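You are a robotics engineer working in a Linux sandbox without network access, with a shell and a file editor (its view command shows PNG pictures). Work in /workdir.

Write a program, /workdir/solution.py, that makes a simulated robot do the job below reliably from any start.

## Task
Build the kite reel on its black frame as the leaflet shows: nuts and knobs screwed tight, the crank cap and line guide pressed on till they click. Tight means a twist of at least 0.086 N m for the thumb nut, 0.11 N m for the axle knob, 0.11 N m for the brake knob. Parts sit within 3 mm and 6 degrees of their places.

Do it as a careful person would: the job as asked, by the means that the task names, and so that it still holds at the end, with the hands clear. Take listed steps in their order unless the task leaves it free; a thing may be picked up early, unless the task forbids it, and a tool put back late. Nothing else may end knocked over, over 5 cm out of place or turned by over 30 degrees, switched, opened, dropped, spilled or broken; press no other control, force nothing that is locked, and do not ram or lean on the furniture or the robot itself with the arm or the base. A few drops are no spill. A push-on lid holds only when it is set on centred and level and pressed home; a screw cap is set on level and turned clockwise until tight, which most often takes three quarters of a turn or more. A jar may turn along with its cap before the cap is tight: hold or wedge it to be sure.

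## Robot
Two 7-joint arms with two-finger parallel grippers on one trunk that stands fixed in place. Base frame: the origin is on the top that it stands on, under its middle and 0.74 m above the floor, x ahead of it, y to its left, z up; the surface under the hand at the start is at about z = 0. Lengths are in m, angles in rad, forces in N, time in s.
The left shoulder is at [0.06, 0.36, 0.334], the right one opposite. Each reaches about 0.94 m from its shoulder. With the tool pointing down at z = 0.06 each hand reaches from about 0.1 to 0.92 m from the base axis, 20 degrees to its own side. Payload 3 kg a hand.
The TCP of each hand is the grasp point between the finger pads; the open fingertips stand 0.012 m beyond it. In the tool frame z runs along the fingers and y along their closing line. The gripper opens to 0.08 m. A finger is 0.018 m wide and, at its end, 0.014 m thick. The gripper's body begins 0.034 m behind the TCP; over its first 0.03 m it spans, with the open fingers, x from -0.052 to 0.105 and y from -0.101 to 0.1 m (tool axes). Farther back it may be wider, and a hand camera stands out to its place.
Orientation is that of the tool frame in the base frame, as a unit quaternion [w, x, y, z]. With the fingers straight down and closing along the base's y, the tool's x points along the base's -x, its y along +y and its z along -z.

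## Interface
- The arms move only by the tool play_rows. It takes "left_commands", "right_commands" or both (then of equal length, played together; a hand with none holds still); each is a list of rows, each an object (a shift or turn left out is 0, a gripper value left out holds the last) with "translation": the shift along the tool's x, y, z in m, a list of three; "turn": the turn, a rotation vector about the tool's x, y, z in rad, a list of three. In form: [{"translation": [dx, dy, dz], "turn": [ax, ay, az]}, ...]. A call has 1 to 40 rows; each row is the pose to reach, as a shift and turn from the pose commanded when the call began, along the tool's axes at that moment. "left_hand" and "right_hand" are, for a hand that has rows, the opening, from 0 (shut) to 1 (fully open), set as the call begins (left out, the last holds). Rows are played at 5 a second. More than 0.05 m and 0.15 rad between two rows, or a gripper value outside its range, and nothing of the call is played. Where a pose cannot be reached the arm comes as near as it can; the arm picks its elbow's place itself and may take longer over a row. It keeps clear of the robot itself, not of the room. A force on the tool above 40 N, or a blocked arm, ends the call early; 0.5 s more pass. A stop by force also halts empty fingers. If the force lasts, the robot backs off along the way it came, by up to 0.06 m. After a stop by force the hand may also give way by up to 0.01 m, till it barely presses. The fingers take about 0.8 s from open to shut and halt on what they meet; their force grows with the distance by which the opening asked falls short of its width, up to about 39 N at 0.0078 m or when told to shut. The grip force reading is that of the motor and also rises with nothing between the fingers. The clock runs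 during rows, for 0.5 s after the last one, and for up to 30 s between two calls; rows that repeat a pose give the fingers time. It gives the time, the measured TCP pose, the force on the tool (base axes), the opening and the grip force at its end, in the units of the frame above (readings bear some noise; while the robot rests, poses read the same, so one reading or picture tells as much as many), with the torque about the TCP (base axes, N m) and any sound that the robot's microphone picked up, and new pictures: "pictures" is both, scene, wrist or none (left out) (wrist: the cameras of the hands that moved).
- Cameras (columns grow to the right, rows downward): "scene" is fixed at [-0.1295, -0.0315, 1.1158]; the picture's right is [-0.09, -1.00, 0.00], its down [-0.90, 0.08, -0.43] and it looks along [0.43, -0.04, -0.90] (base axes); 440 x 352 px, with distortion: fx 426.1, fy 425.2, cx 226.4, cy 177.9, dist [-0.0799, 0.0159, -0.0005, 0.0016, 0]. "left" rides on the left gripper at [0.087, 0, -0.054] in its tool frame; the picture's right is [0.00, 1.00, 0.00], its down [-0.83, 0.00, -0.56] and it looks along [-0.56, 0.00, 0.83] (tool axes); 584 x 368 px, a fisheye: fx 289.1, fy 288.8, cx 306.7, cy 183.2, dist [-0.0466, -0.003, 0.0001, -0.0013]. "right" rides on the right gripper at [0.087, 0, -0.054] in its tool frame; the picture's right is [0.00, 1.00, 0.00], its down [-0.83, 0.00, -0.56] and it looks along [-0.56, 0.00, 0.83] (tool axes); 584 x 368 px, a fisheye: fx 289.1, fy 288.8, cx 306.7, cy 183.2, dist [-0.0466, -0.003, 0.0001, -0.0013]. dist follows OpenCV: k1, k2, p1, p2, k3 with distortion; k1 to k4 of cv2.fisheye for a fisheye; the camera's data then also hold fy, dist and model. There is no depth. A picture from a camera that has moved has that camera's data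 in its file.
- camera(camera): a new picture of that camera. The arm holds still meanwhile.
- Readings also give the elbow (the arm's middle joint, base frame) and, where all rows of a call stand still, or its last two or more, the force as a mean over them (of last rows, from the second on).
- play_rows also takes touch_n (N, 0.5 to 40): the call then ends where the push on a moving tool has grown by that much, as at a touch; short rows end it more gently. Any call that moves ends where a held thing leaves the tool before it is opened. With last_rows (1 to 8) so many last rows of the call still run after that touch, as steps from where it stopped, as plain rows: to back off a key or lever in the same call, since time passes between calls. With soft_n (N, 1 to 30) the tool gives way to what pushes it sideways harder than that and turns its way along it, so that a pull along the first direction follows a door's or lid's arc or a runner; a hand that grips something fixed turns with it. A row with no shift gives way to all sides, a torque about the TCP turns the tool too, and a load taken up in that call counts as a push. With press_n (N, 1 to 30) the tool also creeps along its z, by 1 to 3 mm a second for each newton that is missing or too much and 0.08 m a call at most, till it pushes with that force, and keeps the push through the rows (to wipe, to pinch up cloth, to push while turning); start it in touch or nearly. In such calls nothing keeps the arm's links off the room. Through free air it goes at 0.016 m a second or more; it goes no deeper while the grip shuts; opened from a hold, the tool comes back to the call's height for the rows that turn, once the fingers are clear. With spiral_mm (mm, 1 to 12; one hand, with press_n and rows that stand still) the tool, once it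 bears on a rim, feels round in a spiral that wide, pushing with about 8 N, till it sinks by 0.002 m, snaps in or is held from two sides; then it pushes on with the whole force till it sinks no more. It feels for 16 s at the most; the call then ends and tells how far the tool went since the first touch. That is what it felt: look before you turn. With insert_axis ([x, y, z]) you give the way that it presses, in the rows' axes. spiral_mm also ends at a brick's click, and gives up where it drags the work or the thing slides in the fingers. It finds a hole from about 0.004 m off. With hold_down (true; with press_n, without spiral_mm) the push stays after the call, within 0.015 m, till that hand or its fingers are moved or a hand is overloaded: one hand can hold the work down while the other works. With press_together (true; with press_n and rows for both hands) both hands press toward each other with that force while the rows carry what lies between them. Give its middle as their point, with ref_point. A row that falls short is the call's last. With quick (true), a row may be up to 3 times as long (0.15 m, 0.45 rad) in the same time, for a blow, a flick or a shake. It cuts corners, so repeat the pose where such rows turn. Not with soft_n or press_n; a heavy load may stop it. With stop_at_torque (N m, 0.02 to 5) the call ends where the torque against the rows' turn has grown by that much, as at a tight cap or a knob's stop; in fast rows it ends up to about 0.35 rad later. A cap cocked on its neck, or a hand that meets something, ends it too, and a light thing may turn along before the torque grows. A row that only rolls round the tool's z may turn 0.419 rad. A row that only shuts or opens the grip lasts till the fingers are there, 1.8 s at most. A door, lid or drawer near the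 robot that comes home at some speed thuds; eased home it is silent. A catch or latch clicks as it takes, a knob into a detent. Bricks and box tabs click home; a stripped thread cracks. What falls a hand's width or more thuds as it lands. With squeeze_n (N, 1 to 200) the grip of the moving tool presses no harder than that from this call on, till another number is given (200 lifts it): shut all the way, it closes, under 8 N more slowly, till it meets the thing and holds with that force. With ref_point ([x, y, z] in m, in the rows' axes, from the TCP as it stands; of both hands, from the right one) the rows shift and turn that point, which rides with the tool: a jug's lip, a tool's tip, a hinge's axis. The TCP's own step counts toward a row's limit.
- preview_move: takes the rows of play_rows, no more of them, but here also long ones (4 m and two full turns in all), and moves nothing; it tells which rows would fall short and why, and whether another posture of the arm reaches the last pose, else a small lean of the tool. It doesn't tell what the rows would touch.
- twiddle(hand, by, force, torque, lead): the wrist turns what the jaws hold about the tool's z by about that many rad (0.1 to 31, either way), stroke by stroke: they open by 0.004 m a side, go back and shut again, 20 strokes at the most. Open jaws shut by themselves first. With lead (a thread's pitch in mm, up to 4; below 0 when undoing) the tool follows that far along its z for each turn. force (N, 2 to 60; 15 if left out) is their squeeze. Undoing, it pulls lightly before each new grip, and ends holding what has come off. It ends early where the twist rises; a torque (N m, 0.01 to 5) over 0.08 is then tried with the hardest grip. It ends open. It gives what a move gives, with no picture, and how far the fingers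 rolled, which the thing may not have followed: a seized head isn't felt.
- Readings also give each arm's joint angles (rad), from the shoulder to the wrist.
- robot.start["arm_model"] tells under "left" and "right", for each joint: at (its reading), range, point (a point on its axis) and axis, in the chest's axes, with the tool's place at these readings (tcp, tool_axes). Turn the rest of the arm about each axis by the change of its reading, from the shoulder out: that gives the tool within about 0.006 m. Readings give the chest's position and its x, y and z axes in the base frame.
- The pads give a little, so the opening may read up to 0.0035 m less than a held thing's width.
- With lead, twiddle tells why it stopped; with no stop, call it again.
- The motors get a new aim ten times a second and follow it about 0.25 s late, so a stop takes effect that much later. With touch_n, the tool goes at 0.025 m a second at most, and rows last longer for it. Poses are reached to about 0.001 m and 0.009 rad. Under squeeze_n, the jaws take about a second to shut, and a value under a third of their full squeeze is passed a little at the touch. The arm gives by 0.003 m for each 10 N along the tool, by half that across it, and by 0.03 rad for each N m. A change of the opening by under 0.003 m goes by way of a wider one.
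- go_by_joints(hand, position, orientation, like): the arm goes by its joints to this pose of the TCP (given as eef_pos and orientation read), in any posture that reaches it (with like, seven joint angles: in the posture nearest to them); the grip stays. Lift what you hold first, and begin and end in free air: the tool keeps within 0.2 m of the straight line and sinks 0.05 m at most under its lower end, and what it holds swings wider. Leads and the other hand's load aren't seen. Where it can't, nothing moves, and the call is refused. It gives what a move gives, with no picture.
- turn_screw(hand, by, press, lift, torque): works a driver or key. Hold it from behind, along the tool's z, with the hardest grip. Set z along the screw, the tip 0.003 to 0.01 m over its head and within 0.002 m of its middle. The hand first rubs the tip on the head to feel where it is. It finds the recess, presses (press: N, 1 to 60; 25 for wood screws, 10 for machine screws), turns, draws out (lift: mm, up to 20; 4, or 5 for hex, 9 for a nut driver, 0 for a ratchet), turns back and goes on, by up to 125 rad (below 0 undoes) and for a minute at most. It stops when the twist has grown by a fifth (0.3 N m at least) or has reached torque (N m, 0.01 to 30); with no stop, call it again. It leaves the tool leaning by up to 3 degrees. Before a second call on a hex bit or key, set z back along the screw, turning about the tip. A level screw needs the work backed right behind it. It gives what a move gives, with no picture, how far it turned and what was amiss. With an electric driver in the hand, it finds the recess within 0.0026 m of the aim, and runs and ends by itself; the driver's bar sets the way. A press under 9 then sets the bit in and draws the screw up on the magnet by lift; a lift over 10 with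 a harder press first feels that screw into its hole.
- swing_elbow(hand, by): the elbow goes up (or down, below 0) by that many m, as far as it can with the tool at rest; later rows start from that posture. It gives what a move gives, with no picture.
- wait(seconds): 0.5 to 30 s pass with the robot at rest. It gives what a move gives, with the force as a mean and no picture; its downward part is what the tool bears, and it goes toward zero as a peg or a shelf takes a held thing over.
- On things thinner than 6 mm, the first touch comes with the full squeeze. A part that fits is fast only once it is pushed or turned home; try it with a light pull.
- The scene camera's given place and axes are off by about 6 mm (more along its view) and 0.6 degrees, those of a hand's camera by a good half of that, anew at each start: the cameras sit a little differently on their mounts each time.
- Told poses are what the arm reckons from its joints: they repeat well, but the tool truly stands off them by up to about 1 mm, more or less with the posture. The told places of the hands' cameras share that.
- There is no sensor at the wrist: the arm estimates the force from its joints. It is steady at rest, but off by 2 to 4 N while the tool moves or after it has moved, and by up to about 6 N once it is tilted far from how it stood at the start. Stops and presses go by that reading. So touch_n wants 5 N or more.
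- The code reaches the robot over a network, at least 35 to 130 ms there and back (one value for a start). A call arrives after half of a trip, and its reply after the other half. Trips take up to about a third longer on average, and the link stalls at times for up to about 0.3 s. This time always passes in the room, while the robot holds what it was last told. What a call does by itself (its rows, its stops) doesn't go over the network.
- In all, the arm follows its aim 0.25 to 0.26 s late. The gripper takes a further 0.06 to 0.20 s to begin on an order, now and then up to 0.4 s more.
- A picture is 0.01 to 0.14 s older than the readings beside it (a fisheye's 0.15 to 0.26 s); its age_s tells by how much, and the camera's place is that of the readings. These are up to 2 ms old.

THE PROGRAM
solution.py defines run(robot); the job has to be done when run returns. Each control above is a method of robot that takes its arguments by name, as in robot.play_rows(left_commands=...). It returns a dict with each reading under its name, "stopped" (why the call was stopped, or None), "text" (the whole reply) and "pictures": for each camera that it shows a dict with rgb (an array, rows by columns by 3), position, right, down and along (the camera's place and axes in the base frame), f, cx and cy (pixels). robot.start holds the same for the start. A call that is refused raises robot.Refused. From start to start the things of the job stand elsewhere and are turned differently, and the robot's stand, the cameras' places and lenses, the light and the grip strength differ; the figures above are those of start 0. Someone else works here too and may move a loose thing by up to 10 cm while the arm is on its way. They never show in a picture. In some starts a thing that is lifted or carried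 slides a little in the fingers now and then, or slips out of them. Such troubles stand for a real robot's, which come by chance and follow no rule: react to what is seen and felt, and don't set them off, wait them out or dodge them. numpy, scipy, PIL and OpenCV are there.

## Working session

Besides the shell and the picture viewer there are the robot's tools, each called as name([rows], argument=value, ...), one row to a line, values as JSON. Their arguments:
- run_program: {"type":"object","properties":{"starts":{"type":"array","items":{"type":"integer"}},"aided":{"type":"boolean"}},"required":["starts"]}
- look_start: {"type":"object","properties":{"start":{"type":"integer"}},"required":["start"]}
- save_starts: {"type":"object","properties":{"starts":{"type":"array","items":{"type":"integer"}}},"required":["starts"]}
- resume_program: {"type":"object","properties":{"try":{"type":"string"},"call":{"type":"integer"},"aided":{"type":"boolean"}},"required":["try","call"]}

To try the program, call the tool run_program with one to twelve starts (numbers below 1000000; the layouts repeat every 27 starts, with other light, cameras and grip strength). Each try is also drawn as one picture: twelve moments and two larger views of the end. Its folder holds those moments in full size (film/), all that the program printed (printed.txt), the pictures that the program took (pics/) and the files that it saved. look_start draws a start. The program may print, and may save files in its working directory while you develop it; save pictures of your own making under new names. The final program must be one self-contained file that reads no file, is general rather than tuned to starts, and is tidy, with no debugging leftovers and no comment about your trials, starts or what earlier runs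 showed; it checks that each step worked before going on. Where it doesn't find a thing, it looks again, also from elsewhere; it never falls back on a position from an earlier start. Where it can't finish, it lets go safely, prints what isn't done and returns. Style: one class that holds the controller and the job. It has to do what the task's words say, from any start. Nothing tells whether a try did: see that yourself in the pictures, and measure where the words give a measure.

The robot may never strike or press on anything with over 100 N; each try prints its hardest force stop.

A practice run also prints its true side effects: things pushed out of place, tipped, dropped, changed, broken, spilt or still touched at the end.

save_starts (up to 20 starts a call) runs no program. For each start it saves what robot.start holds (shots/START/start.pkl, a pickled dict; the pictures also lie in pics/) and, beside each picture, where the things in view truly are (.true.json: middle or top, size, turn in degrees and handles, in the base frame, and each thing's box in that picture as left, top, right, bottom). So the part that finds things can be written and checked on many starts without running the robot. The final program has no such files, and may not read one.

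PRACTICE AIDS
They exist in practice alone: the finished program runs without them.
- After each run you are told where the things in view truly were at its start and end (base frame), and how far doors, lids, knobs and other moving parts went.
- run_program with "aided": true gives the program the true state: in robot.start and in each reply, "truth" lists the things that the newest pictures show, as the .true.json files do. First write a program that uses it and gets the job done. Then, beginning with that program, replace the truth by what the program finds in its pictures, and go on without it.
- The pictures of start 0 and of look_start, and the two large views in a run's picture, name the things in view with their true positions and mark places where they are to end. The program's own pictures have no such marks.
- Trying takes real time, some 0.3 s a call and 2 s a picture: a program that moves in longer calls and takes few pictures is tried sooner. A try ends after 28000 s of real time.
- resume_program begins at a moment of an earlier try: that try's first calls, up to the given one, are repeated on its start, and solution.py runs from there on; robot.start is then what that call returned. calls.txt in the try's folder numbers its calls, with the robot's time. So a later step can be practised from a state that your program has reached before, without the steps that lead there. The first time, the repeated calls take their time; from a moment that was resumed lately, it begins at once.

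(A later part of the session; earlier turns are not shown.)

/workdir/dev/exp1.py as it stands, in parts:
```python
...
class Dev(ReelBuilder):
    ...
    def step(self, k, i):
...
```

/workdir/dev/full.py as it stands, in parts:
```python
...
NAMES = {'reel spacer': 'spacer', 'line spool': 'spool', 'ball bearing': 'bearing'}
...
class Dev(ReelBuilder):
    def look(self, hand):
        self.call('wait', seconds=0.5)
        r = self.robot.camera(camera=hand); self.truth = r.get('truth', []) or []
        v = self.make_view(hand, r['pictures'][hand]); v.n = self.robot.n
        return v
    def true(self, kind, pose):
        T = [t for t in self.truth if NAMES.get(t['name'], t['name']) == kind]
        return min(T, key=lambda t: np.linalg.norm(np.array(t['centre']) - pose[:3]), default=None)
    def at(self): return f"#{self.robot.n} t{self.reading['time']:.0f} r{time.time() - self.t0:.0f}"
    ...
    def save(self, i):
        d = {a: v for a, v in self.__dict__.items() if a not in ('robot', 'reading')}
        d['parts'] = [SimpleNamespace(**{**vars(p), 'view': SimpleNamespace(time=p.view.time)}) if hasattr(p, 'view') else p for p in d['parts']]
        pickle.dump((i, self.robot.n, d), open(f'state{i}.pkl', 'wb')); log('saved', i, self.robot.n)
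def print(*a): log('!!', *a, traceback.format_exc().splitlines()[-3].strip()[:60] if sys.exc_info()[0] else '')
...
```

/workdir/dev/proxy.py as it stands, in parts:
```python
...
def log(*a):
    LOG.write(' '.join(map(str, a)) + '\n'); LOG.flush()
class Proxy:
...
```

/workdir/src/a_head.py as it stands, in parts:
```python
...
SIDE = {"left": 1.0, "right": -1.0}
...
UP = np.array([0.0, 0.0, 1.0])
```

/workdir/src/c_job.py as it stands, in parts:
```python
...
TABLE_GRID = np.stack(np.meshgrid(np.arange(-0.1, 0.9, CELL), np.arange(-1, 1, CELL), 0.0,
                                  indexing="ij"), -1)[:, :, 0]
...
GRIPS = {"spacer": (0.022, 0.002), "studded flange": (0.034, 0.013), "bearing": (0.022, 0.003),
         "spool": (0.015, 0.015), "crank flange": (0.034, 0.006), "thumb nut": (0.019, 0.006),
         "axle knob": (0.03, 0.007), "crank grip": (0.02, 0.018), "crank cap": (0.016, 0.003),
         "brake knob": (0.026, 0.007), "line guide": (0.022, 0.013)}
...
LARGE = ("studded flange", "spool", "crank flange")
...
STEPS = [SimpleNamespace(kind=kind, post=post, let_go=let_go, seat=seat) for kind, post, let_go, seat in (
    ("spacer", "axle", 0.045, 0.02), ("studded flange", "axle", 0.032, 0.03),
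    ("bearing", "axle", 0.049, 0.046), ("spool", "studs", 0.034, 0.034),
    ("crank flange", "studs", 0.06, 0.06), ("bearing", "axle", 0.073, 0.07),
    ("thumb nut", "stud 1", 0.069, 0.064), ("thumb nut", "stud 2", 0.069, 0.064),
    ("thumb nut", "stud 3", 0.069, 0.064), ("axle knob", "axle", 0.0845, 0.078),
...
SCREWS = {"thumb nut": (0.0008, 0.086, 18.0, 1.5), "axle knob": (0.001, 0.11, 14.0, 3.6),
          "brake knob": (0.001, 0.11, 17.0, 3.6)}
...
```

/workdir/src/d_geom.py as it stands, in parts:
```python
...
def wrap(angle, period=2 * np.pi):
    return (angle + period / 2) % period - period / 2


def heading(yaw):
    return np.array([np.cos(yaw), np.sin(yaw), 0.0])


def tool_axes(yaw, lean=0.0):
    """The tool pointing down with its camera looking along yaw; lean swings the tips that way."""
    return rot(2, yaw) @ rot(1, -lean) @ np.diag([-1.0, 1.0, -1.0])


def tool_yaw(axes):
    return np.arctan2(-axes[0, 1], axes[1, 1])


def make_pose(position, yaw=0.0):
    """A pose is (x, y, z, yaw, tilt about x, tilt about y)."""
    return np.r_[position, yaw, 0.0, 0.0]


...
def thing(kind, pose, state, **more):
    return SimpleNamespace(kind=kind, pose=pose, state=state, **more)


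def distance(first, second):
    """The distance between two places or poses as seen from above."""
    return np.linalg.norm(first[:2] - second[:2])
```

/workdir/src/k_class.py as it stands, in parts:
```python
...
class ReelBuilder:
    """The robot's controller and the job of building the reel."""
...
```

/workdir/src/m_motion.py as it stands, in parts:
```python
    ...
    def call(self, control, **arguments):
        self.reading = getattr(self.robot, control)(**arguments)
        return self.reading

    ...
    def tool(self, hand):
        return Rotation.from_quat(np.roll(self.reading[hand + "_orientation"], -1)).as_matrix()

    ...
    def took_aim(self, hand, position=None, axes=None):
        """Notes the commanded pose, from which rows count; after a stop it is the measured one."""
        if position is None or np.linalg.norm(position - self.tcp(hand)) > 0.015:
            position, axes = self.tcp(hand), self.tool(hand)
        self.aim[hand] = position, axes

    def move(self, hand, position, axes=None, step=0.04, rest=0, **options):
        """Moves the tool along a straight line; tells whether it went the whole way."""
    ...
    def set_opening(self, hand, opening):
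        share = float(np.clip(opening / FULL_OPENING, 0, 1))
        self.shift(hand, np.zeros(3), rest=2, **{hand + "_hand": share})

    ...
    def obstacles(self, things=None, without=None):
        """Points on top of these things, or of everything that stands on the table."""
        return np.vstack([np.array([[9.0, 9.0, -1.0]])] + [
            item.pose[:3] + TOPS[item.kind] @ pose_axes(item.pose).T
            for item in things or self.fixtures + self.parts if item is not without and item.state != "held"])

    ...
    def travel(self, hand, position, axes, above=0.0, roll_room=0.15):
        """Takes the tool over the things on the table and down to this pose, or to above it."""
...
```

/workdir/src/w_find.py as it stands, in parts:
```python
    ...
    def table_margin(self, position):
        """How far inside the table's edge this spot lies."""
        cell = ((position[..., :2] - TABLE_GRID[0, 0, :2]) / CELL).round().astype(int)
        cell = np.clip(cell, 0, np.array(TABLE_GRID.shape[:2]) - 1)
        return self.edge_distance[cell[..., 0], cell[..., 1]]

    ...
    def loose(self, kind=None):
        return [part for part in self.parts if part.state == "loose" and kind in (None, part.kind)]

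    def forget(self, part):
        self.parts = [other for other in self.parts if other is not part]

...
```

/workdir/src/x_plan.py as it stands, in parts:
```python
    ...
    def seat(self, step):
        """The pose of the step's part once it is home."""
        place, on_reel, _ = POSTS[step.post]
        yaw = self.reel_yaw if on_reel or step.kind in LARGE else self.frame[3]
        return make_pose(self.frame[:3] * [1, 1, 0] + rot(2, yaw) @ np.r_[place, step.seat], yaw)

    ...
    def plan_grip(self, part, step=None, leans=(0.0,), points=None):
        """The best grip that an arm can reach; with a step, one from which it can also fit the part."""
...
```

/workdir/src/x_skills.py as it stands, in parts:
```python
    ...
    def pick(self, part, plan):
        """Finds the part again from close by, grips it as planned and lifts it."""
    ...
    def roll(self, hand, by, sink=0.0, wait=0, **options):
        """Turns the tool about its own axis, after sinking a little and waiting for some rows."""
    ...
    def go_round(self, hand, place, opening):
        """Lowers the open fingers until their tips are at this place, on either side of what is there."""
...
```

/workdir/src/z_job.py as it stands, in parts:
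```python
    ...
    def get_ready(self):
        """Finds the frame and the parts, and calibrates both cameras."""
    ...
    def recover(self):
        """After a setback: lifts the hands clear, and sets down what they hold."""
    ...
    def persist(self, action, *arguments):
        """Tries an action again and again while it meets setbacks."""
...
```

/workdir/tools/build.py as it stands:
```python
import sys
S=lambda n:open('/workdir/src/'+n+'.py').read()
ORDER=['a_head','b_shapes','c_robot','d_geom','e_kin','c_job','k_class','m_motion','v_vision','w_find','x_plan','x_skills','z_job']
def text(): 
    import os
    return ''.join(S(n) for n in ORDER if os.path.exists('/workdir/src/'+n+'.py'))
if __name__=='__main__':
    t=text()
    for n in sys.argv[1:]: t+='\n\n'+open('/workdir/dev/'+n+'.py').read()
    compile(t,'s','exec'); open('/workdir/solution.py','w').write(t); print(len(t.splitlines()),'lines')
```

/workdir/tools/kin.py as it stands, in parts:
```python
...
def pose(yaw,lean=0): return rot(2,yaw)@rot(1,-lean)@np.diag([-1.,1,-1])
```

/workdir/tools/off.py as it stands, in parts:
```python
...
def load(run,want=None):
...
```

```bash
cd /workdir; for s in 15 24 11 0; do echo "-- $s"; grep -E 'fitted (thumb|axle|brake)|twists|  reel ' runs/028_start$s/log.txt | cut -c1-330 | sed 's/ r[0-9]*$//; s/0\.//g' | tail -n +4; done; cat runs/028_start15/printed.txt | head -30; python3 -c "
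import pickle;s=pickle.load(open('shots/0/start.pkl','rb'));print(s['arm_model']['left']['range'])"
```

```text
-- 15
  fitted thumb nut [316.22   5.16  69.5 ] ([316, 005, 077], [069, 086], 64.0, 0) #601 t727
  twists [01, 0, 0, -05, -01, -04, -01, 0, 0, 0, 01, -03, 0, 02, 01, -05, 01, -01, -02, 02, 0, -02, 01, -01, 01, -01, 01, 09, 1, 06, 13, 09, 1, 09, 15, 09, 17, 24] #727 t937
  fitted thumb nut [312.67   7.81  65.24] ([313, 007, 072], [064, 081], 37.0, 0) #737 t945
  reel left [335.01  418] 175.0 [([336, 04, 052], -185.0), ([335, 04, 083], -186.0)] #742 t951
  fitted thumb nut [373.64  38.    68.48] ([375, 038, 077], [068, 086], -135.0, 0) #804 t1025
  twists [-02, 01, 01, 08, 03, -02, 08, -07, -09, -1, 05, -07, -05, -01, -04, 0, 04, -08, 08, -03, -07, 02, -01, 0, -09, 0, -04, 1, 26, 08, 02, -01, 04, 06, -07, -02, 02, 17, 17] #933 t1241
  fitted thumb nut [373.1   37.1   64.28] ([374, 037, 072], [064, 081], -171.0, 0) #943 t1249
  reel right [333.59  41.52] 173.8 [([335, 041, 052], -186.0), ([334, 041, 083], -187.0)] #948 t1253
  fitted thumb nut [319.09  77.6   69.88] ([319, 077, 077], [069, 086], 149.0, 0) #1011 t1323
  twists [0, 03, -01, 0, -01, -01, -01, 02, 0, -02, 02, 03, -02, 01, 03, -01, -02, 0, -06, 0, 0, -02, 03, -01, -01, 03, -03, 09, 14, 08, 11, 16, 12, 07, 16, 12, 14, 1, 09, 19, 12, 14, 2] #1146 t1555
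  fitted thumb nut [321.78  79.9   62.91] ([323, 077, 072], [064, 081], 113.0, 0) #1156 t1563
  fitted axle knob [335.14  495  84.61] ([335, 04, 094], [084, 104], -18.0, 0) #1219 t1628
  twists [-05, -02, 02, 01, -01, -01, -12, 0, 04, -06, -02, 07, 03, 05, 03, 21, 14, 11, 21, 34] #1291 t1802
  fitted axle knob [334.68  41.31  79.08] ([335, 04, 088], [078, 098], -18.0, 0) #1301 t1809
  reel left [334.92  487] 176.4 [([335, 041, 052], -184.0), ([335, 041, 083], -184.0)] #1306 t1814
  reel left [334.81  48 ] 176.5 [([336, 04, 052], -183.0), ([335, 04, 083], -184.0)] #1363 t1879
  reel right [334.15  472] 176.7 [([335, 04, 083], -184.0)] #1425 t1956
  reel right [334.95  489] 175.3 [([336, 04, 083], -185.0)] #1487 t2018
  reel left [335.57  476] 178.4 [([335, 04, 083], -182.0)] #1523 t2062
  reel left [335.47  467] 179.6 [([336, 04, 083], -181.0)] #1548 t2090
  fitted brake knob [335.23 -45.29  72.27] ([335, -046, 083], [072, 094], -26.0, 0) #1714 t2291
  twists [03, 05, -01, 01, -02, 03, 01, -02, 01, 0, 15, 05, 18, 18] #1768 t2413
  fitted brake knob [334.44 -45.35  66.23] ([335, -046, 077], [066, 088], -26.0, 0) #1778 t2421
-- 24
  fitted thumb nut [315.   -92.67  69.72] ([315, -093, 077], [069, 086], -167.0, 0) #617 t767
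  twists [07, -02, 0, -03, 01, 02, -03, 01, 02, 01, -03, 08, 02, 02, 01, 02, 02, 04, -05, 04, 04, 0, 04, 01, 0, 01, -04, 03, 1, 08, 01, 05, 06, 08, 05, 07, 16, 13] #739 t990
  fitted thumb nut [3147 -91.87  64.03] ([311, -092, 072], [064, 081], 123.0, 0) #749 t998
  reel left [335.5  -665] 171.4 [([336, -061, 052], -189.0), ([336, -061, 083], -190)] #754 t1005
  fitted thumb nut [374.16 -65.88  68.34] ([375, -066, 077], [069, 086], -12.0, 0) #807 t1068
  twists [04, -01, -08, 14, 03, 08, 0, -01, 0, 07, -05, -04, 0, -04, -02, 04, -02, -12, 02, -05, -08, 16, -04, 0, 04, 02, -1, 17, 0, 08, 06, 12, -02, 07, -03, -01, 01, -04, 01, 0, 08, 15, 21] #948 t1317
  fitted thumb nut [372.24 -67.06  64.31] ([374, -067, 072], [064, 081], -52.0, 0) #958 t1326
  reel right [333.63 -58.87] 167.7 [([335, -059, 052], -192.0), ([334, -059, 083], -193.0)] #963 t1329
  fitted thumb nut [322.11 -257  729] ([323, -021, 077], [069, 086], 132.0, 0) #1031 t1404
  twists [01, 0, 02, -02, 03, 03, -04, 04, 05, -01, -03, 0, 02, -01, 0, -01, -01, 0, -02, 05, 02, 06, -01, -04, 07, -01, 03, 13, 03, 08, 02, 01, 12, 1, 03, 05, 12, 11, 09, 12, 11, 16, 22] #1172 t1653
  fitted thumb nut [325.73 -21.59  64.37] ([326, -022, 072], [064, 081], 94.0, 0) #1182 t1662
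  fitted axle knob [334.4  -59.28  84.31] ([335, -06, 094], [084, 104], -48.0, 0) #1240 t1725
  twists [03, 01, -01, -04, -03, -05, -04, -06, 03, 0, -02, 25, 03, 09, 1, 15, 09, 17, 08, 21, 23] #1315 t1917
  fitted axle knob [335.13 -58.91  79.32] ([335, -06, 088], [078, 098], -47.0, 0) #1325 t1925
  reel left [334.43 -59.99] 172.4 [([334, -06, 052], -188.0), ([334, -06, 083], -189.0)] #1330 t1931
  reel right [334.32 -59.8 ] 172.1 [([335, -06, 052], -188.0), ([335, -06, 083], -189.0)] #1403 t2024
  reel right [334.27 -59.8 ] 172.1 [([335, -06, 052], -188.0), ([335, -06, 083], -189.0)] #1454 t2090
  reel left [335.22 -62 ] 173.0 [([335, -06, 052], -187.0), ([335, -06, 083], -188.0)] #1515 t2163
  reel right [334.31 -608] 186 [([335, -06, 052], -179.0), ([335, -06, 083], -180)] #1544 t2201
  fitted brake knob [ 334.74 -145.47   72.1 ] ([335, -146, 083], [072, 094], 72.0, 0) #1660 t2341
  twists [07, -02, -07, 0, 05, -09, -02, 06, 01, -05, 18, 0, 12, 13, 05, 02, 17, 12, 23, 13, 15] #1734 t2535
  fitted brake knob [ 334.18 -145.49   66.33] ([335, -146, 077], [066, 088], 72.0, 0) #1746 t2548
  twists [06, 07, 05, 08, 03, 03, 09, 15, 05, 13, 17, -02, 02, 17, 03, 18, 19] #1802 t2696
  fitted brake knob [ 334.3  -145.51   66.17] ([335, -146, 077], [066, 088], 72.0, 0) #1812 t2705
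-- 11
  fitted thumb nut [316.06 -96.91  69.5 ] ([316, -097, 077], [069, 086], 73.0, 0) #723 t943
  twists [-03, -06, 01, -04, 07, -04, -01, -01, 05, 02, -02, 02, -03, 02, -02, 0, -02, 0, 08, 0, 03, 03, 0, 09, 13, -01, 0, 24, 05, 11, 18, -02, 1, -04, -04, 0, 05, -01, 1, 19, 09, 05, 22, 1, 03, 05, 15, 12, 24, 09, 18, 11, 
  fitted thumb nut [313.4  -94.16  64.67] ([313, -094, 072], [064, 081], 38.0, 0) #900 t1238
  reel left [335.12 -693] 175.8 [([336, -061, 052], 56.0), ([335, -06, 083], -185.0)] #905 t1244
  fitted thumb nut [374.97 -63.8   69.78] ([375, -063, 077], [069, 086], -97.0, 0) #959 t1308
  twists [05, 01, -1, -01, 0, 02, 06, -01, -05, -03, -02, 0, 02, 06, 11, -02, -01, 02, -03, -01, 0, 03, 03, -02, -03, -01, 01, 07, 17, 15] #1057 t1478
  fitted thumb nut [374.03 -65.88  65.57] ([375, -065, 072], [064, 081], -122.0, 0) #1067 t1486
  reel left [334.85 -59.67] 171.3 [([335, -059, 052], 51.0), ([335, -059, 083], -190)] #1072 t1490
  reel left [334.88 -59.83] 171.4 [([335, -059, 052], 51.0), ([335, -059, 083], -190)] #1089 t1518
  reel left [334.81 -59.88] 171.5 [([335, -059, 052], 51.0), ([335, -059, 083], -190)] #1104 t1545
  reel left [334.87 -59.91] 171.5 [([335, -059, 052], 51.0), ([335, -059, 083], -190)] #1119 t1575
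  reel left [334.96 -59.94] 171.3 [([335, -059, 052], 51.0), ([335, -059, 083], -190)] #1128 t1603
  fitted thumb nut [3215 -22.82  754] ([32, -023, 077], [069, 086], -120, 0) #1225 t1764
  twists [01, -07, -06, -04, 0, -02, 04, 03, 0, -03, 02, -06, -02, 04, -1, -03, 07, -03, 01, -01, 0, 01, 03, 01, 0, -1, -05, 0, 01, 16, 1, 11, 1, 0, 12, -07, 17, 08, 22, 1, 19, 2] #1361 t1995
  fitted thumb nut [323.89 -22.61  65.22] ([324, -022, 072], [064, 081], -154.0, 0) #1371 t2003
  fitted axle knob [334.95 -648  85.36] ([335, -061, 094], [084, 104], -138.0, 0) #1501 t2174
  twists [05, 21, 0, -02, 01, -02, -02, -02, 11, 02, 06, -04, 14, 06, 08, 13, 19, 13, 12, 17, 13] #1571 t2357
  fitted axle knob [335.17 -59.88  79.68] ([335, -06, 088], [078, 098], -138.0, 0) #1583 t2369
  twists [09, 01, 09, 16, 16] #1603 t2414
  fitted axle knob [335.21 -59.43  79.68] ([335, -06, 088], [078, 098], -138.0, 0) #1613 t2422
  reel left [334.31 -64 ] 176.0 [([335, -06, 052], 56.0), ([334, -06, 083], -185.0)] #1618 t2429
  reel left [335.52 -65 ] 180 [([336, -06, 052], 60), ([336, -06, 083], -181.0)] #1687 t2531
  reel right [336.44 -64 ] 179.7 [([336, -06, 052], 60), ([335, -06, 083], -181.0)] #1796 t2676
  fitted brake knob [ 335.31 -146.04   72.43] ([335, -146, 083], [072, 094], 101.0, 0) #1939 t2851
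  twists [-09, 02, -04, -04, -04, -03, -05, -07, 02, 05, 13, 0, 02, 01, 12, 11, 09, 29, 27] #2001 t3014
  fitted brake knob [ 334.38 -146.08   66.5 ] ([335, -146, 077], [066, 088], 100, 0) #2011 t3022
-- 0
  fitted thumb nut [316.4  -95.13  69.34] ([316, -095, 077], [069, 086], -22.0, 0) #805 t1066
  twists [-06, -02, 08, 09, 05, 09, 14, -11, -09, 02, 03, 03, 05, -03, 03, 04, 05, -16, -02, 18, -12, 01, 09, 0, 02, -14, -03, 18, -01, 06, 06, -01, 14, 05, 06, 06, 08, 23, 02, 13, 12, 14, 18] #946 t1322
  fitted thumb nut [313.35 -93.73  64.5 ] ([313, -094, 072], [064, 081], -56.0, 0) #956 t1330
  reel left [335.43 -641] 175.9 [([336, -061, 052], -184.0), ([335, -06, 083], -184.0)] #961 t1337
  fitted thumb nut [375.1  -63.76  69.13] ([375, -064, 077], [069, 086], 4.0, 0) #1011 t1391
  twists [12, -03, 05, -01, -03, 07, 0, 03, -03, 03, -06, -07, 09, -08, -03, 04, 0, 01, -01, -04, -04, -02, 05, -09, -1, -13, 01, 32, 02, -03, 13, -08, 09, 26, 2] #1124 t1599
  fitted thumb nut [373.9  -64.73  64.69] ([375, -065, 072], [064, 081], -27.0, 0) #1134 t1607
  reel left [334.52 -59.49] 172.0 [([335, -059, 052], -188.0), ([334, -059, 083], -188.0)] #1139 t1612
  reel right [335.22 -604] 172.0 [([335, -059, 052], -188.0), ([334, -059, 083], -188.0)] #1194 t1692
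  fitted thumb nut [319.53 -22.1   69.57] ([32, -022, 077], [069, 086], -79.0, 0) #1261 t1768
  twists [01, 01, 03, -2, -08, -06, -01, -09, 01, -03, -02, 08, 01, -03, 01, 01, 12, -03, 03, 14, -15] #1336 t1902
  fitted thumb nut [318.81 -22.5   65.47] ([319, -022, 073], [065, 082], -85.0, 0) #1346 t1911
  fitted axle knob [334.47 -59.73  83.92] ([335, -06, 094], [084, 104], 165.0, 0) #1451 t2043
  twists [15, -01, 04, 06, -09, -05, 01, -02, -11, -05, 05, -07, 13, 04, 04, 16, 09, -03, 17, 2] #1518 t2221
  fitted axle knob [335.32 -59.6   78.9 ] ([335, -06, 088], [078, 098], 164.0, 0) #1528 t2230
  reel left [334.26 -644] 177.1 [([335, -06, 052], -183.0), ([334, -06, 083], -182.0)] #1533 t2236
  reel left [335.11 -654] 177.6 [([336, -06, 052], -182.0), ([335, -06, 083], -182.0)] #1588 t2298
  reel right [336.14 -61.06] 176.4 [([336, -06, 052], -184.0), ([336, -06, 083], -183.0)] #1663 t2394
  reel left [335.9  -628] 176.4 [([336, -06, 052], -184.0), ([336, -06, 083], -183.0)] #1723 t2473
  reel left [335.14 -61.24] 175.2 [([335, -06, 06], -186.0), ([335, -061, 091], -185.0)] #1788 t2562
  reel left [332.83 -62.25] 179.2 [([327, -06, 06], -180), ([32, -062, 09], -180)] #1855 t2648
done #1838 t2488 r2777
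[[-2.86234, 2.86234], [-1.72788, 1.72788], [-2.86234, 2.86234], [0.10472, 3.03687], [-2.86234, 2.86234], [-0.57596, 3.12414], [-3.64774, 2.07694]]
```

```bash
cd /workdir; grep -h -c 'held \[' runs/02[6-8]*/log.txt | tr '\n' ' '; echo; grep -E 'slipped out|slid in' runs/02[6-8]*/log.txt | cut -c1-110; grep -h -E 'left the|leaves|thud' runs/02[6-8]*/log.txt | cut -c1-400; cat tools/slides.py; python3 -c "
import json;print(json.dumps(json.load(open('shots/0/pics/000_scene.true.json')))[:900])"
```

```text
0 0 0 0 11 41 8 42 22 23 18 17 
runs/027_start0/log.txt:!! Trying again: the crank grip slipped out of the fingers. File "solution.py", line 1
runs/027_start0/log.txt:!! Trying again: the bearing slipped out of the fingers. File "solution.py", line 1112
runs/027_start0/log.txt:!! Trying again: the crank flange slid in the fingers. File "solution.py", line 1114, 
runs/027_start14/log.txt:!! Trying again: the crank cap slipped out of the fingers. File "solution.py", line 1
runs/027_start14/log.txt:!! Trying again: the spacer slipped out of the fingers. File "solution.py", line 1112
runs/027_start14/log.txt:!! Trying again: the crank flange slid in the fingers. File "solution.py", line 1114,
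runs/027_start2/log.txt:!! Trying again: the bearing slipped out of the fingers. File "solution.py", line 1112
runs/028_start0/log.txt:!! Trying again: the bearing slipped out of the fingers. File "solution.py", line 1132
runs/028_start0/log.txt:!! Trying again: the thumb nut slid in the fingers. File "solution.py", line 1135, in 
runs/028_start0/log.txt:!! Trying again: the axle knob slid in the fingers. File "solution.py", line 1135, in 
runs/028_start0/log.txt:!! Trying again: the crank cap slid in the fingers. File "solution.py", line 1135, in 
runs/028_start11/log.txt:!! Trying again: the bearing slid in the fingers. File "solution.py", line 1135, in c
runs/028_start11/log.txt:!! Trying again: the brake knob slid in the fingers. File "solution.py", line 1135, i
runs/028_start11/log.txt:!! Trying again: the line guide slid in the fingers. File "solution.py", line 1135, i
runs/028_start15/log.txt:!! Trying again: the crank cap slid in the fingers. File "solution.py", line 1135, in
runs/028_start15/log.txt:!! Trying again: the brake knob slid in the fingers. File "solution.py", line 1135, i
runs/028_start15/log.txt:!! Trying again: the brake knob slid in the fingers. File "solution.py", line 1135, i
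runs/028_start24/log.txt:!! Trying again: the crank cap slid in the fingers. File "solution.py", line 1135, in
runs/028_start24/log.txt:!! Trying again: the brake knob slid in the fingers. File "solution.py", line 1135, i
   #130 go_by_joints {'hand': 'left'} [179.9 -39.9 170. ] F [0.9, 0.9, 0.3] T [-0.04, -0.03, -0.17] w 0.0 heard: thud | stopped (left hand): the held thing left the tool; the commanded pose is now the measured one
   #171 go_by_joints {'hand': 'right'} [378.9   9.4 177.5] F [0.3, -0.7, 0.5] T [-0.03, 0.07, 0.15] w 0.0 heard: thud | stopped (right hand): the held thing left the tool; the commanded pose is now the measured one
   #1077 play_rows {} [379.8 280.2 143. ] F [-0.5, 0.2, -0.5] T [-0.07, -0.12, -0.03] w 0.0 stopped in row 7 (right hand): the held thing left the tool; the commanded pose is now the measured one
   #1106 go_by_joints {'hand': 'right'} [ 554.5 -438.6  318.9] F [-1.4, 0.3, -1.7] T [0.13, -0.32, -0.04] w 0.0 heard: thud | stopped (right hand): the held thing left the tool; the commanded pose is now the measured one
   #1165 play_rows {} [440.2 -81.4 170.5] F [0.6, -1.7, -1.9] T [0.04, -0.1, -0.05] w 0.0 stopped in row 7 (left hand): the held thing left the tool; the commanded pose is now the measured one
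   #369 play_rows {} [334.4 -60.3 169.7] F [1.3, -0.8, 2.1] T [0.1, 0.2, 0.11] w 0.0 stopped in row 1 (left hand): the held thing left the tool; the commanded pose is now the measured one
import re,sys,numpy as np
for f in sys.argv[1:]:
    first=None
    for l in open(f):
        if l.startswith(' pick'): kind=l[6:].split('[')[0]; first=None
        m=re.match(r'    in hand \[(.*?)\] (?:\(array\(\[(.*?)\]\), (\d+)\))?',l)
        if m:
            o=np.array(m[1].split(),float); t=np.array(m[2].split(','),float) if m[2] else o*np.nan
            if first is None: first=o,t,m[3]
            else: print(f[5:16],kind,'seen',(o-first[0]).round(1),'true',(t-first[1]).round(1),first[2],m[3])
{"time_s": 0.0, "things": [{"name": "reel spacer", "centre": [0.451, -0.102, 0.005], "size": [0.022, 0.022, 0.01], "yaw": -179.0, "tilt": 0, "foot_top_z": [0.0, 0.01], "box": [232, 157, 239, 165]}, {"name": "studded flange", "centre": [0.429, 0.158, 0.022], "size": [0.14, 0.14, 0.044], "yaw": -86.0, "tilt": 0, "foot_top_z": [0.0, 0.044], "box": [124, 154, 172, 198]}, {"name": "line spool", "centre": [0.254, 0.297, 0.013], "size": [0.116, 0.114, 0.026], "yaw": -49.0, "tilt": 0, "foot_top_z": [0.0, 0.026], "box": [74, 213, 120, 257]}, {"name": "crank flange", "centre": [0.42, -0.374, 0.023], "size": [0.14, 0.14, 0.046], "yaw": 40.0, "tilt": 0, "foot_top_z": [0.0, 0.046], "box": [305, 143, 353, 186]}, {"name": "ball bearing", "centre": [0.445, 0.366, 0.004], "size": [0.022, 0.022, 0.007], "yaw": -153.0, "tilt": 0, "foot_top_z": [0.0, 0.007], "box": [73, 172, 82, 180]}, {"name": "ball bearin
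```

```bash
cd /workdir; export OMP_NUM_THREADS=1; cat > dev/exp3.py <<'E'
def which(robot, starts):
    return next(s for s in starts if np.allclose(pickle.load(open(f'/workdir/shots/{s}/start.pkl', 'rb'))['left_eef_pos'], robot.start['left_eef_pos'], atol=1e-3))
class Torque(Dev):
    def check_grip(self, hand, view=None): super().check_grip(hand)
    def state(self, hand, step, tag):
        self.look(hand); t = self.true(step.kind, self.seat(step)); f = self.true('crank flange', self.frame); g = self.true('reel frame', self.frame)
        log('  STATE', tag, t and (t['centre'], t['yaw']), 'flange', f and f['yaw'], 'frame', g and (g['centre'], g['tilt']), self.at())
    def stroke(self, hand, step, sq, by, sink=0.0, n=1):
        w = GRIPS[step.kind][0]; T = []
        self.roll(hand, -by / 2 - self.ahead); T.append(self.reading[hand + '_ft_torque'][2])
        for k in range(n):
            if k == 0: self.roll(hand, by / n, sink, 6 + 4 * (sq < 8), squeeze_n=sq, **{hand + '_hand': 0.0})
            else: self.roll(hand, by / n)
            T.append(self.reading[hand + '_ft_torque'][2])
        ff = self.reading[hand + '_finger_force']; heard = 'heard' in self.reading['text']
        ReelBuilder.set_opening(self, hand, w + 0.008); T.append(self.reading[hand + '_ft_torque'][2]); self.ahead = by / 2
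        return [round(100 * t) for t in T], ff
    def undo(self, hand, step):
        self.look(hand); y0 = self.true(step.kind, self.seat(step))['yaw']
        for sq in (3, 5, 8, 11, 14, 18, 24, 200):
            r = self.stroke(hand, step, sq, -0.6, n=2); self.state(hand, step, f'undo {sq} {r}')
            if abs(wrap(self.true(step.kind, self.seat(step))['yaw'] - y0, 360)) > 16: break
    def screw_tight(self, hand, step, pose):
        pitch, wanted, squeeze, stroke = SCREWS[step.kind]
        (width, tips), depth = GRIPS[step.kind], max(0.0, pose[2] - step.seat)
        self.go_round(hand, pose[:3] + tips * UP, width + 0.008); self.ahead = 0.0; self.state(hand, step, 'begin')
        turned = 0
        while turned < 35.9:
            sink = min(depth, pitch * stroke / 2 / np.pi); depth -= sink; turned += stroke
            self.stroke(hand, step, 9, stroke, sink)
        self.state(hand, step, f'after {turned}')
        for k in range(5):
            r = self.stroke(hand, step, 4, 0.6); self.state(hand, step, f'sq4 {r}')
        for sq in (6, 9, 12, 16, 20):
            r = [self.stroke(hand, step, sq, 0.6, n=2) for _ in range(2)]; self.state(hand, step, f'sq{sq} {r}')
        self.undo(hand, step)
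        if step.kind != 'thumb nut':
            self.roll(hand, -self.ahead - 1.0); self.ahead = -1.0
            a0 = tool_yaw(self.tool(hand))
            r = self.call('twiddle', hand=hand, by=3.0, torque=0.2, lead=1.0); self.took_aim(hand)
            self.ahead += -wrap(tool_yaw(self.tool(hand)) - a0)
            self.state(hand, step, 'twiddled'); self.undo(hand, step)
        for sq in (12, 26, 200):
            r = [self.stroke(hand, step, sq, 0.6, n=6) for _ in range(2)]; self.state(hand, step, f'again sq{sq} {r}')
        self.roll(hand, -self.ahead)
class Drops(Dev):
    def where(self, kind, near, hand):
        self.look(hand); T = list(self.truth)
        T += self.robot.camera(camera='scene').get('truth') or []
        others = [p.pose for p in self.parts if p.kind == kind]
        T = [t for t in T if NAMES.get(t['name'], t['name']) == kind and all(distance(np.array(t['centre']), o) > 0.012 for o in others)]
        return min(T, key=lambda t: distance(np.array(t['centre']), near), default=None)
    def drop(self, part, k):
        plan = self.plan_grip(part)
        if not plan: return None
        self.pick(part, plan); hand = plan.hand; part = self.held[hand].part; kind = part.kind
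        pts = cKDTree(self.obstacles()[:, :2]); spots = TABLE_GRID[::5, ::5].reshape(-1, 3)
        gaps = np.minimum(pts.query(spots[:, :2])[0], self.table_margin(spots) - 0.08)
        ok = (spots[:, 0] > 0.25) & (spots[:, 0] < 0.5) & (SIDE[hand] * spots[:, 1] > -0.1) & (np.abs(spots[:, 1]) < 0.45)
        spot = spots[ok][gaps[ok].argmax()]
        if not self.travel(hand, spot + 0.18 * UP, tool_axes(0.0)): raise RuntimeError('no travel')
        self.move(hand, spot + 0.17 * UP + (0.03 * (k % 2)) * heading(k), step=0.006 + 0.006 * (k % 3), **{hand + '_hand': 0.9})
        self.held[hand] = None; self.forget(part); self.call('wait', seconds=2)
        t = self.where(kind, spot, hand)
        log('DROP', kind, t and (round(distance(np.array(t['centre']), spot), 3), t['centre'], t['size'], t['yaw'], t['tilt']), self.at())
        if not t: return None
        c = np.array(t['centre']) * [1, 1, 0]
        new = thing(kind, make_pose(c, np.radians(t['yaw']) + (np.pi / 2 if kind == 'line guide' else -np.pi / 2)), 'loose', trust=0.0, view=SimpleNamespace(time=0))
        self.parts.append(new)
        if t['tilt'] < 10 or t['tilt'] > 170 and kind in ('bearing', 'spacer', 'spool', 'crank grip'): return new
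        new.state = 'down'; shots = []
        for yaw, back, z in ((0.0, 0.0, 0.33), (0.0, -0.03, 0.14), (0.0, -0.04, 0.08), (0.0, 0.0, 0.06), (1.6, 0.0, 0.07), (-1.6, 0.0, 0.07), (3.1, 0.0, 0.07)):
            if self.travel(hand, c + z * UP - back * heading(yaw), tool_axes(yaw)): shots.append(self.look(hand).n)
        log('  VIEWS', kind, shots)
def run(robot):
    s = which(robot, (15, 24, 1, 14))
    b = (Torque if s in (15, 24) else Drops)(Proxy(robot)); b.t0 = time.time(); b.setbacks = 0; b.truth = []
    try:
        b.get_ready()
        if s in (15, 24):
            for i in ((0, 1, 2, 3, 4, 6) if s == 15 else (12, 9)):
                b.save(i); b.setbacks = 0; b.persist(b.fit_part, STEPS[i])
        else:
            k = 0
            for kind in ('crank grip', 'line guide', 'thumb nut', 'crank cap', 'axle knob', 'brake knob', 'thumb nut', 'thumb nut', 'spool', 'bearing', 'crank flange', 'studded flange', 'spacer'):
                for _ in range(3 if kind not in LARGE else 1):
                    parts = [p for p in b.loose(kind) if b.plan_grip(p)]; k += 1
                    if not parts or time.time() - b.t0 > 1500: break
                    try:
                        if not b.drop(parts[-1], k): break
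                    except RuntimeError as e:
                        log('!!', e); b.setbacks = 0; b.recover()
    except Exception as e:
        log(traceback.format_exc()); sys.stdout.write(f'FAILED {e!r} {b.at()}\n')
E
python3 tools/build.py proxy full exp3
```

```text
1755 lines
```

run_program(starts=[15,24,1,14], aided=true)

```text
start 15: the program ran to its end; ended at 977 s after 757 calls; force stops 0; side effects: none; picture: runs/029_start15/film.png
truly, at the start (base frame, m): reel spacer middle [0.254, -0.159, 0.005], turned -98.0 degrees; studded flange middle [0.43, 0.295, 0.022], turned -83.0 degrees; line spool middle [0.296, 0.55, 0.013], turned 11.0 degrees; crank flange middle [0.431, -0.431, 0.023], turned -94.0 degrees; ball bearing middle [0.096, 0.142, 0.004], turned 54.0 degrees; ball bearing middle [0.168, 0.086, 0.004], turned 4.0 degrees; crank grip middle [0.363, 0.441, 0.017], turned 45.0 degrees; thumb nut middle [0.414, -0.322, 0.009], turned -163.0 degrees; thumb nut middle [0.4, -0.079, 0.009], turned 22.0 degrees; thumb nut middle [0.028, -0.199, 0.009], turned 140.0 degrees; axle knob middle [0.26, -0.256, 0.01], turned 42.0 degrees; brake knob middle [0.171, -0.246, 0.011], turned -40.0 degrees; line guide middle [0.415, -0.025, 0.02], turned 13.0 degrees; leaflet middle [0.612, -0.026, 0.133], turned -84.0 degrees; reel frame middle [0.335, -0.007, 0.048], turned -90.0 degrees
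truly, at the end (base frame, m): studded flange middle [0.336, 0.041, 0.052], turned -94.0 degrees; crank flange middle [0.335, 0.041, 0.083], turned -94.0 degrees; ball bearing middle [0.096, 0.142, 0.004], turned 54.0 degrees; thumb nut middle [0.313, 0.007, 0.072], turned 8.0 degrees; thumb nut middle [0.4, -0.079, 0.009], turned 22.0 degrees; thumb nut middle [0.028, -0.199, 0.009], turned 140.0 degrees; axle knob middle [0.26, -0.256, 0.01], turned 42.0 degrees; brake knob middle [0.171, -0.246, 0.011], turned -40.0 degrees; crank cap middle [0.086, 0.183, 0.006], turned -176.0 degrees; line guide middle [0.415, -0.025, 0.02], turned 13.0 degrees; reel frame middle [0.335, -0.007, 0.048], turned -90.0 degrees; leaflet middle [0.612, -0.026, 0.133], turned -84.0 degrees

start 24: the program ran to its end; ended at 1070 s after 756 calls; force stops 0; side effects: none; picture: runs/029_start24/film.png
truly, at the start (base frame, m): reel spacer middle [0.403, -0.095, 0.005], turned 153.0 degrees; studded flange middle [0.319, 0.183, 0.022], turned -14.0 degrees; line spool middle [0.422, 0.392, 0.013], turned 38.0 degrees; crank flange middle [0.468, -0.479, 0.023], turned -17.0 degrees; ball bearing middle [0.207, -0.064, 0.004], turned -126.0 degrees; ball bearing middle [0.272, -0.576, 0.004], turned -89.0 degrees; crank grip middle [0.302, 0.365, 0.017], turned 84.0 degrees; thumb nut middle [0.422, -0.219, 0.009], turned -62.0 degrees; thumb nut middle [0.1, -0.199, 0.009], turned 100.0 degrees; thumb nut middle [0.434, -0.151, 0.009], turned -18.0 degrees; axle knob middle [0.377, -0.336, 0.01], turned 88.0 degrees; brake knob middle [0.251, -0.207, 0.011], turned 72.0 degrees; crank cap middle [0.138, 0.209, 0.006], turned -64.0 degrees; line guide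 middle [0.415, 0.055, 0.02], turned -152.0 degrees; leaflet middle [0.608, -0.01, 0.133], turned -94.0 degrees; reel frame middle [0.335, -0.107, 0.048], turned -90.0 degrees
truly, at the end (base frame, m): reel spacer middle [0.403, -0.095, 0.005], turned 153.0 degrees; studded flange middle [0.319, 0.183, 0.022], turned -14.0 degrees; line spool middle [0.422, 0.392, 0.013], turned 38.0 degrees; crank flange middle [0.468, -0.479, 0.023], turned -17.0 degrees; ball bearing middle [0.207, -0.064, 0.004], turned -126.0 degrees; ball bearing middle [0.272, -0.576, 0.004], turned -89.0 degrees; crank grip middle [0.302, 0.365, 0.017], turned 84.0 degrees; thumb nut middle [0.422, -0.219, 0.009], turned -62.0 degrees; thumb nut middle [0.1, -0.199, 0.009], turned 100.0 degrees; thumb nut middle [0.434, -0.151, 0.009], turned -18.0 degrees; axle knob middle [0.335, -0.06, 0.088], turned -6.0 degrees; brake knob middle [0.335, -0.146, 0.077], turned -18.0 degrees; crank cap middle [0.138, 0.209, 0.006], turned -64.0 degrees; line guide middle [0.415, 0.055, 0.02], turned -152.0 degrees; reel frame middle [0.335, -0.107, 0.048], turned -90.0 degrees; leaflet middle [0.608, -0.01, 0.133], turned -94.0 degrees

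start 1: the program ran to its end; ended at 1093 s after 824 calls; force stops 0; side effects: reel guide on the floor; reel lower is still touched; picture: runs/029_start1/film.png
truly, at the start (base frame, m): reel spacer middle [0.166, -0.179, 0.005], turned 138.0 degrees; studded flange middle [0.353, 0.236, 0.022], turned -138.0 degrees; line spool middle [0.473, 0.43, 0.013], turned 101.0 degrees; crank flange middle [0.392, -0.409, 0.023], turned 14.0 degrees; ball bearing middle [0.176, 0.085, 0.004], turned 86.0 degrees; ball bearing middle [0.269, -0.274, 0.004], turned 166.0 degrees; crank grip middle [0.152, -0.008, 0.017], turned 127.0 degrees; thumb nut middle [0.277, -0.326, 0.009], turned 72.0 degrees; thumb nut middle [0.27, -0.18, 0.009], turned -147.0 degrees; axle knob middle [0.192, -0.414, 0.01], turned 24.0 degrees; brake knob middle [0.502, -0.616, 0.011], turned 20.0 degrees; line guide middle [0.437, -0.059, 0.02], turned 57.0 degrees; leaflet middle [0.624, -0.072, 0.133], turned -86.0 degrees; reel frame middle [0.335, -0.107, 0.048], turned -90.0 degrees
truly, at the end (base frame, m): reel spacer middle [0.166, -0.179, 0.005], turned 138.0 degrees; studded flange middle [0.353, 0.237, 0.207], turned -138.0 degrees; line spool middle [0.472, 0.411, 0.013], turned 101.0 degrees; crank flange middle [0.379, -0.437, 0.023], turned -44.0 degrees; ball bearing middle [0.176, 0.085, 0.004], turned 86.0 degrees; ball bearing middle [0.2, -0.099, 0.004], turned 136.0 degrees; crank grip middle [0.18, -0.039, 0.017], turned 113.0 degrees; thumb nut middle [0.08, -0.235, 0.009], turned 35.0 degrees; thumb nut middle [0.439, -0.16, 0.009], turned 178.0 degrees; thumb nut middle [0.239, -0.16, 0.009], turned -142.0 degrees; axle knob middle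 [0.192, -0.414, 0.01], turned 24.0 degrees; brake knob middle [0.46, -0.28, 0.011], turned -11.0 degrees; crank cap middle [0.202, 0.296, 0.006], turned 158.0 degrees; reel frame middle [0.335, -0.107, 0.048], turned -90.0 degrees; small hub middle [0.26, 0.86, 0.02], turned -80.0 degrees; leaflet middle [0.624, -0.072, 0.133], turned -86.0 degrees
FAILED RuntimeError('there is no room to set the studded flange down') #824 t1093 r1109

start 14: the program ran to its end; ended at 152 s after 102 calls; force stops 0; side effects: none; picture: runs/029_start14/film.png
truly, at the start (base frame, m): studded flange middle [0.21, 0.491, 0.022], turned 106.0 degrees; line spool middle [0.422, 0.504, 0.013], turned -89.0 degrees; crank flange middle [0.138, -0.212, 0.023], turned 99.0 degrees; ball bearing middle [0.212, 0.111, 0.004], turned 145.0 degrees; ball bearing middle [0.399, -0.052, 0.004], turned 96.0 degrees; crank grip middle [0.204, 0.155, 0.017], turned -144.0 degrees; thumb nut middle [0.406, 0.067, 0.009], turned -73.0 degrees; thumb nut middle [0.403, 0.023, 0.009], turned -116.0 degrees; axle knob middle [0.296, -0.205, 0.01], turned -90.0 degrees; brake knob middle [0.296, -0.104, 0.011], turned 24.0 degrees; crank cap middle [0.357, 0.288, 0.006], turned 83.0 degrees; line guide middle [0.234, -0.052, 0.02], turned 102.0 degrees; leaflet middle [0.565, 0.172, 0.133], turned -83.0 degrees; reel frame middle [0.285, 0.143, 0.048], turned -90.0 degrees
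truly, at the end (base frame, m): reel spacer middle [0.144, 0.155, 0.005], turned -3.0 degrees; studded flange middle [0.21, 0.491, 0.022], turned 106.0 degrees; line spool middle [0.422, 0.504, 0.013], turned -89.0 degrees; crank flange middle [0.138, -0.212, 0.023], turned 99.0 degrees; ball bearing middle [0.212, 0.111, 0.004], turned 145.0 degrees; ball bearing middle [0.399, -0.052, 0.004], turned 96.0 degrees; crank grip middle [0.204, 0.155, 0.017], turned -144.0 degrees; thumb nut middle [0.406, 0.067, 0.009], turned -73.0 degrees; thumb nut middle [0.1, 0.077, 0.009], turned 65.0 degrees; axle knob middle [0.296, -0.205, 0.01], turned -90.0 degrees; brake knob middle [0.296, -0.104, 0.011], turned 24.0 degrees; line guide middle [0.234, -0.052, 0.02], turned 102.0 degrees; reel frame middle [0.285, 0.143, 0.048], turned -90.0 degrees; leaflet middle [0.565, 0.172, 0.133], turned -83.0 degrees
FAILED RuntimeError('the left camera does not see enough of the frame') #94 t152 r120
```

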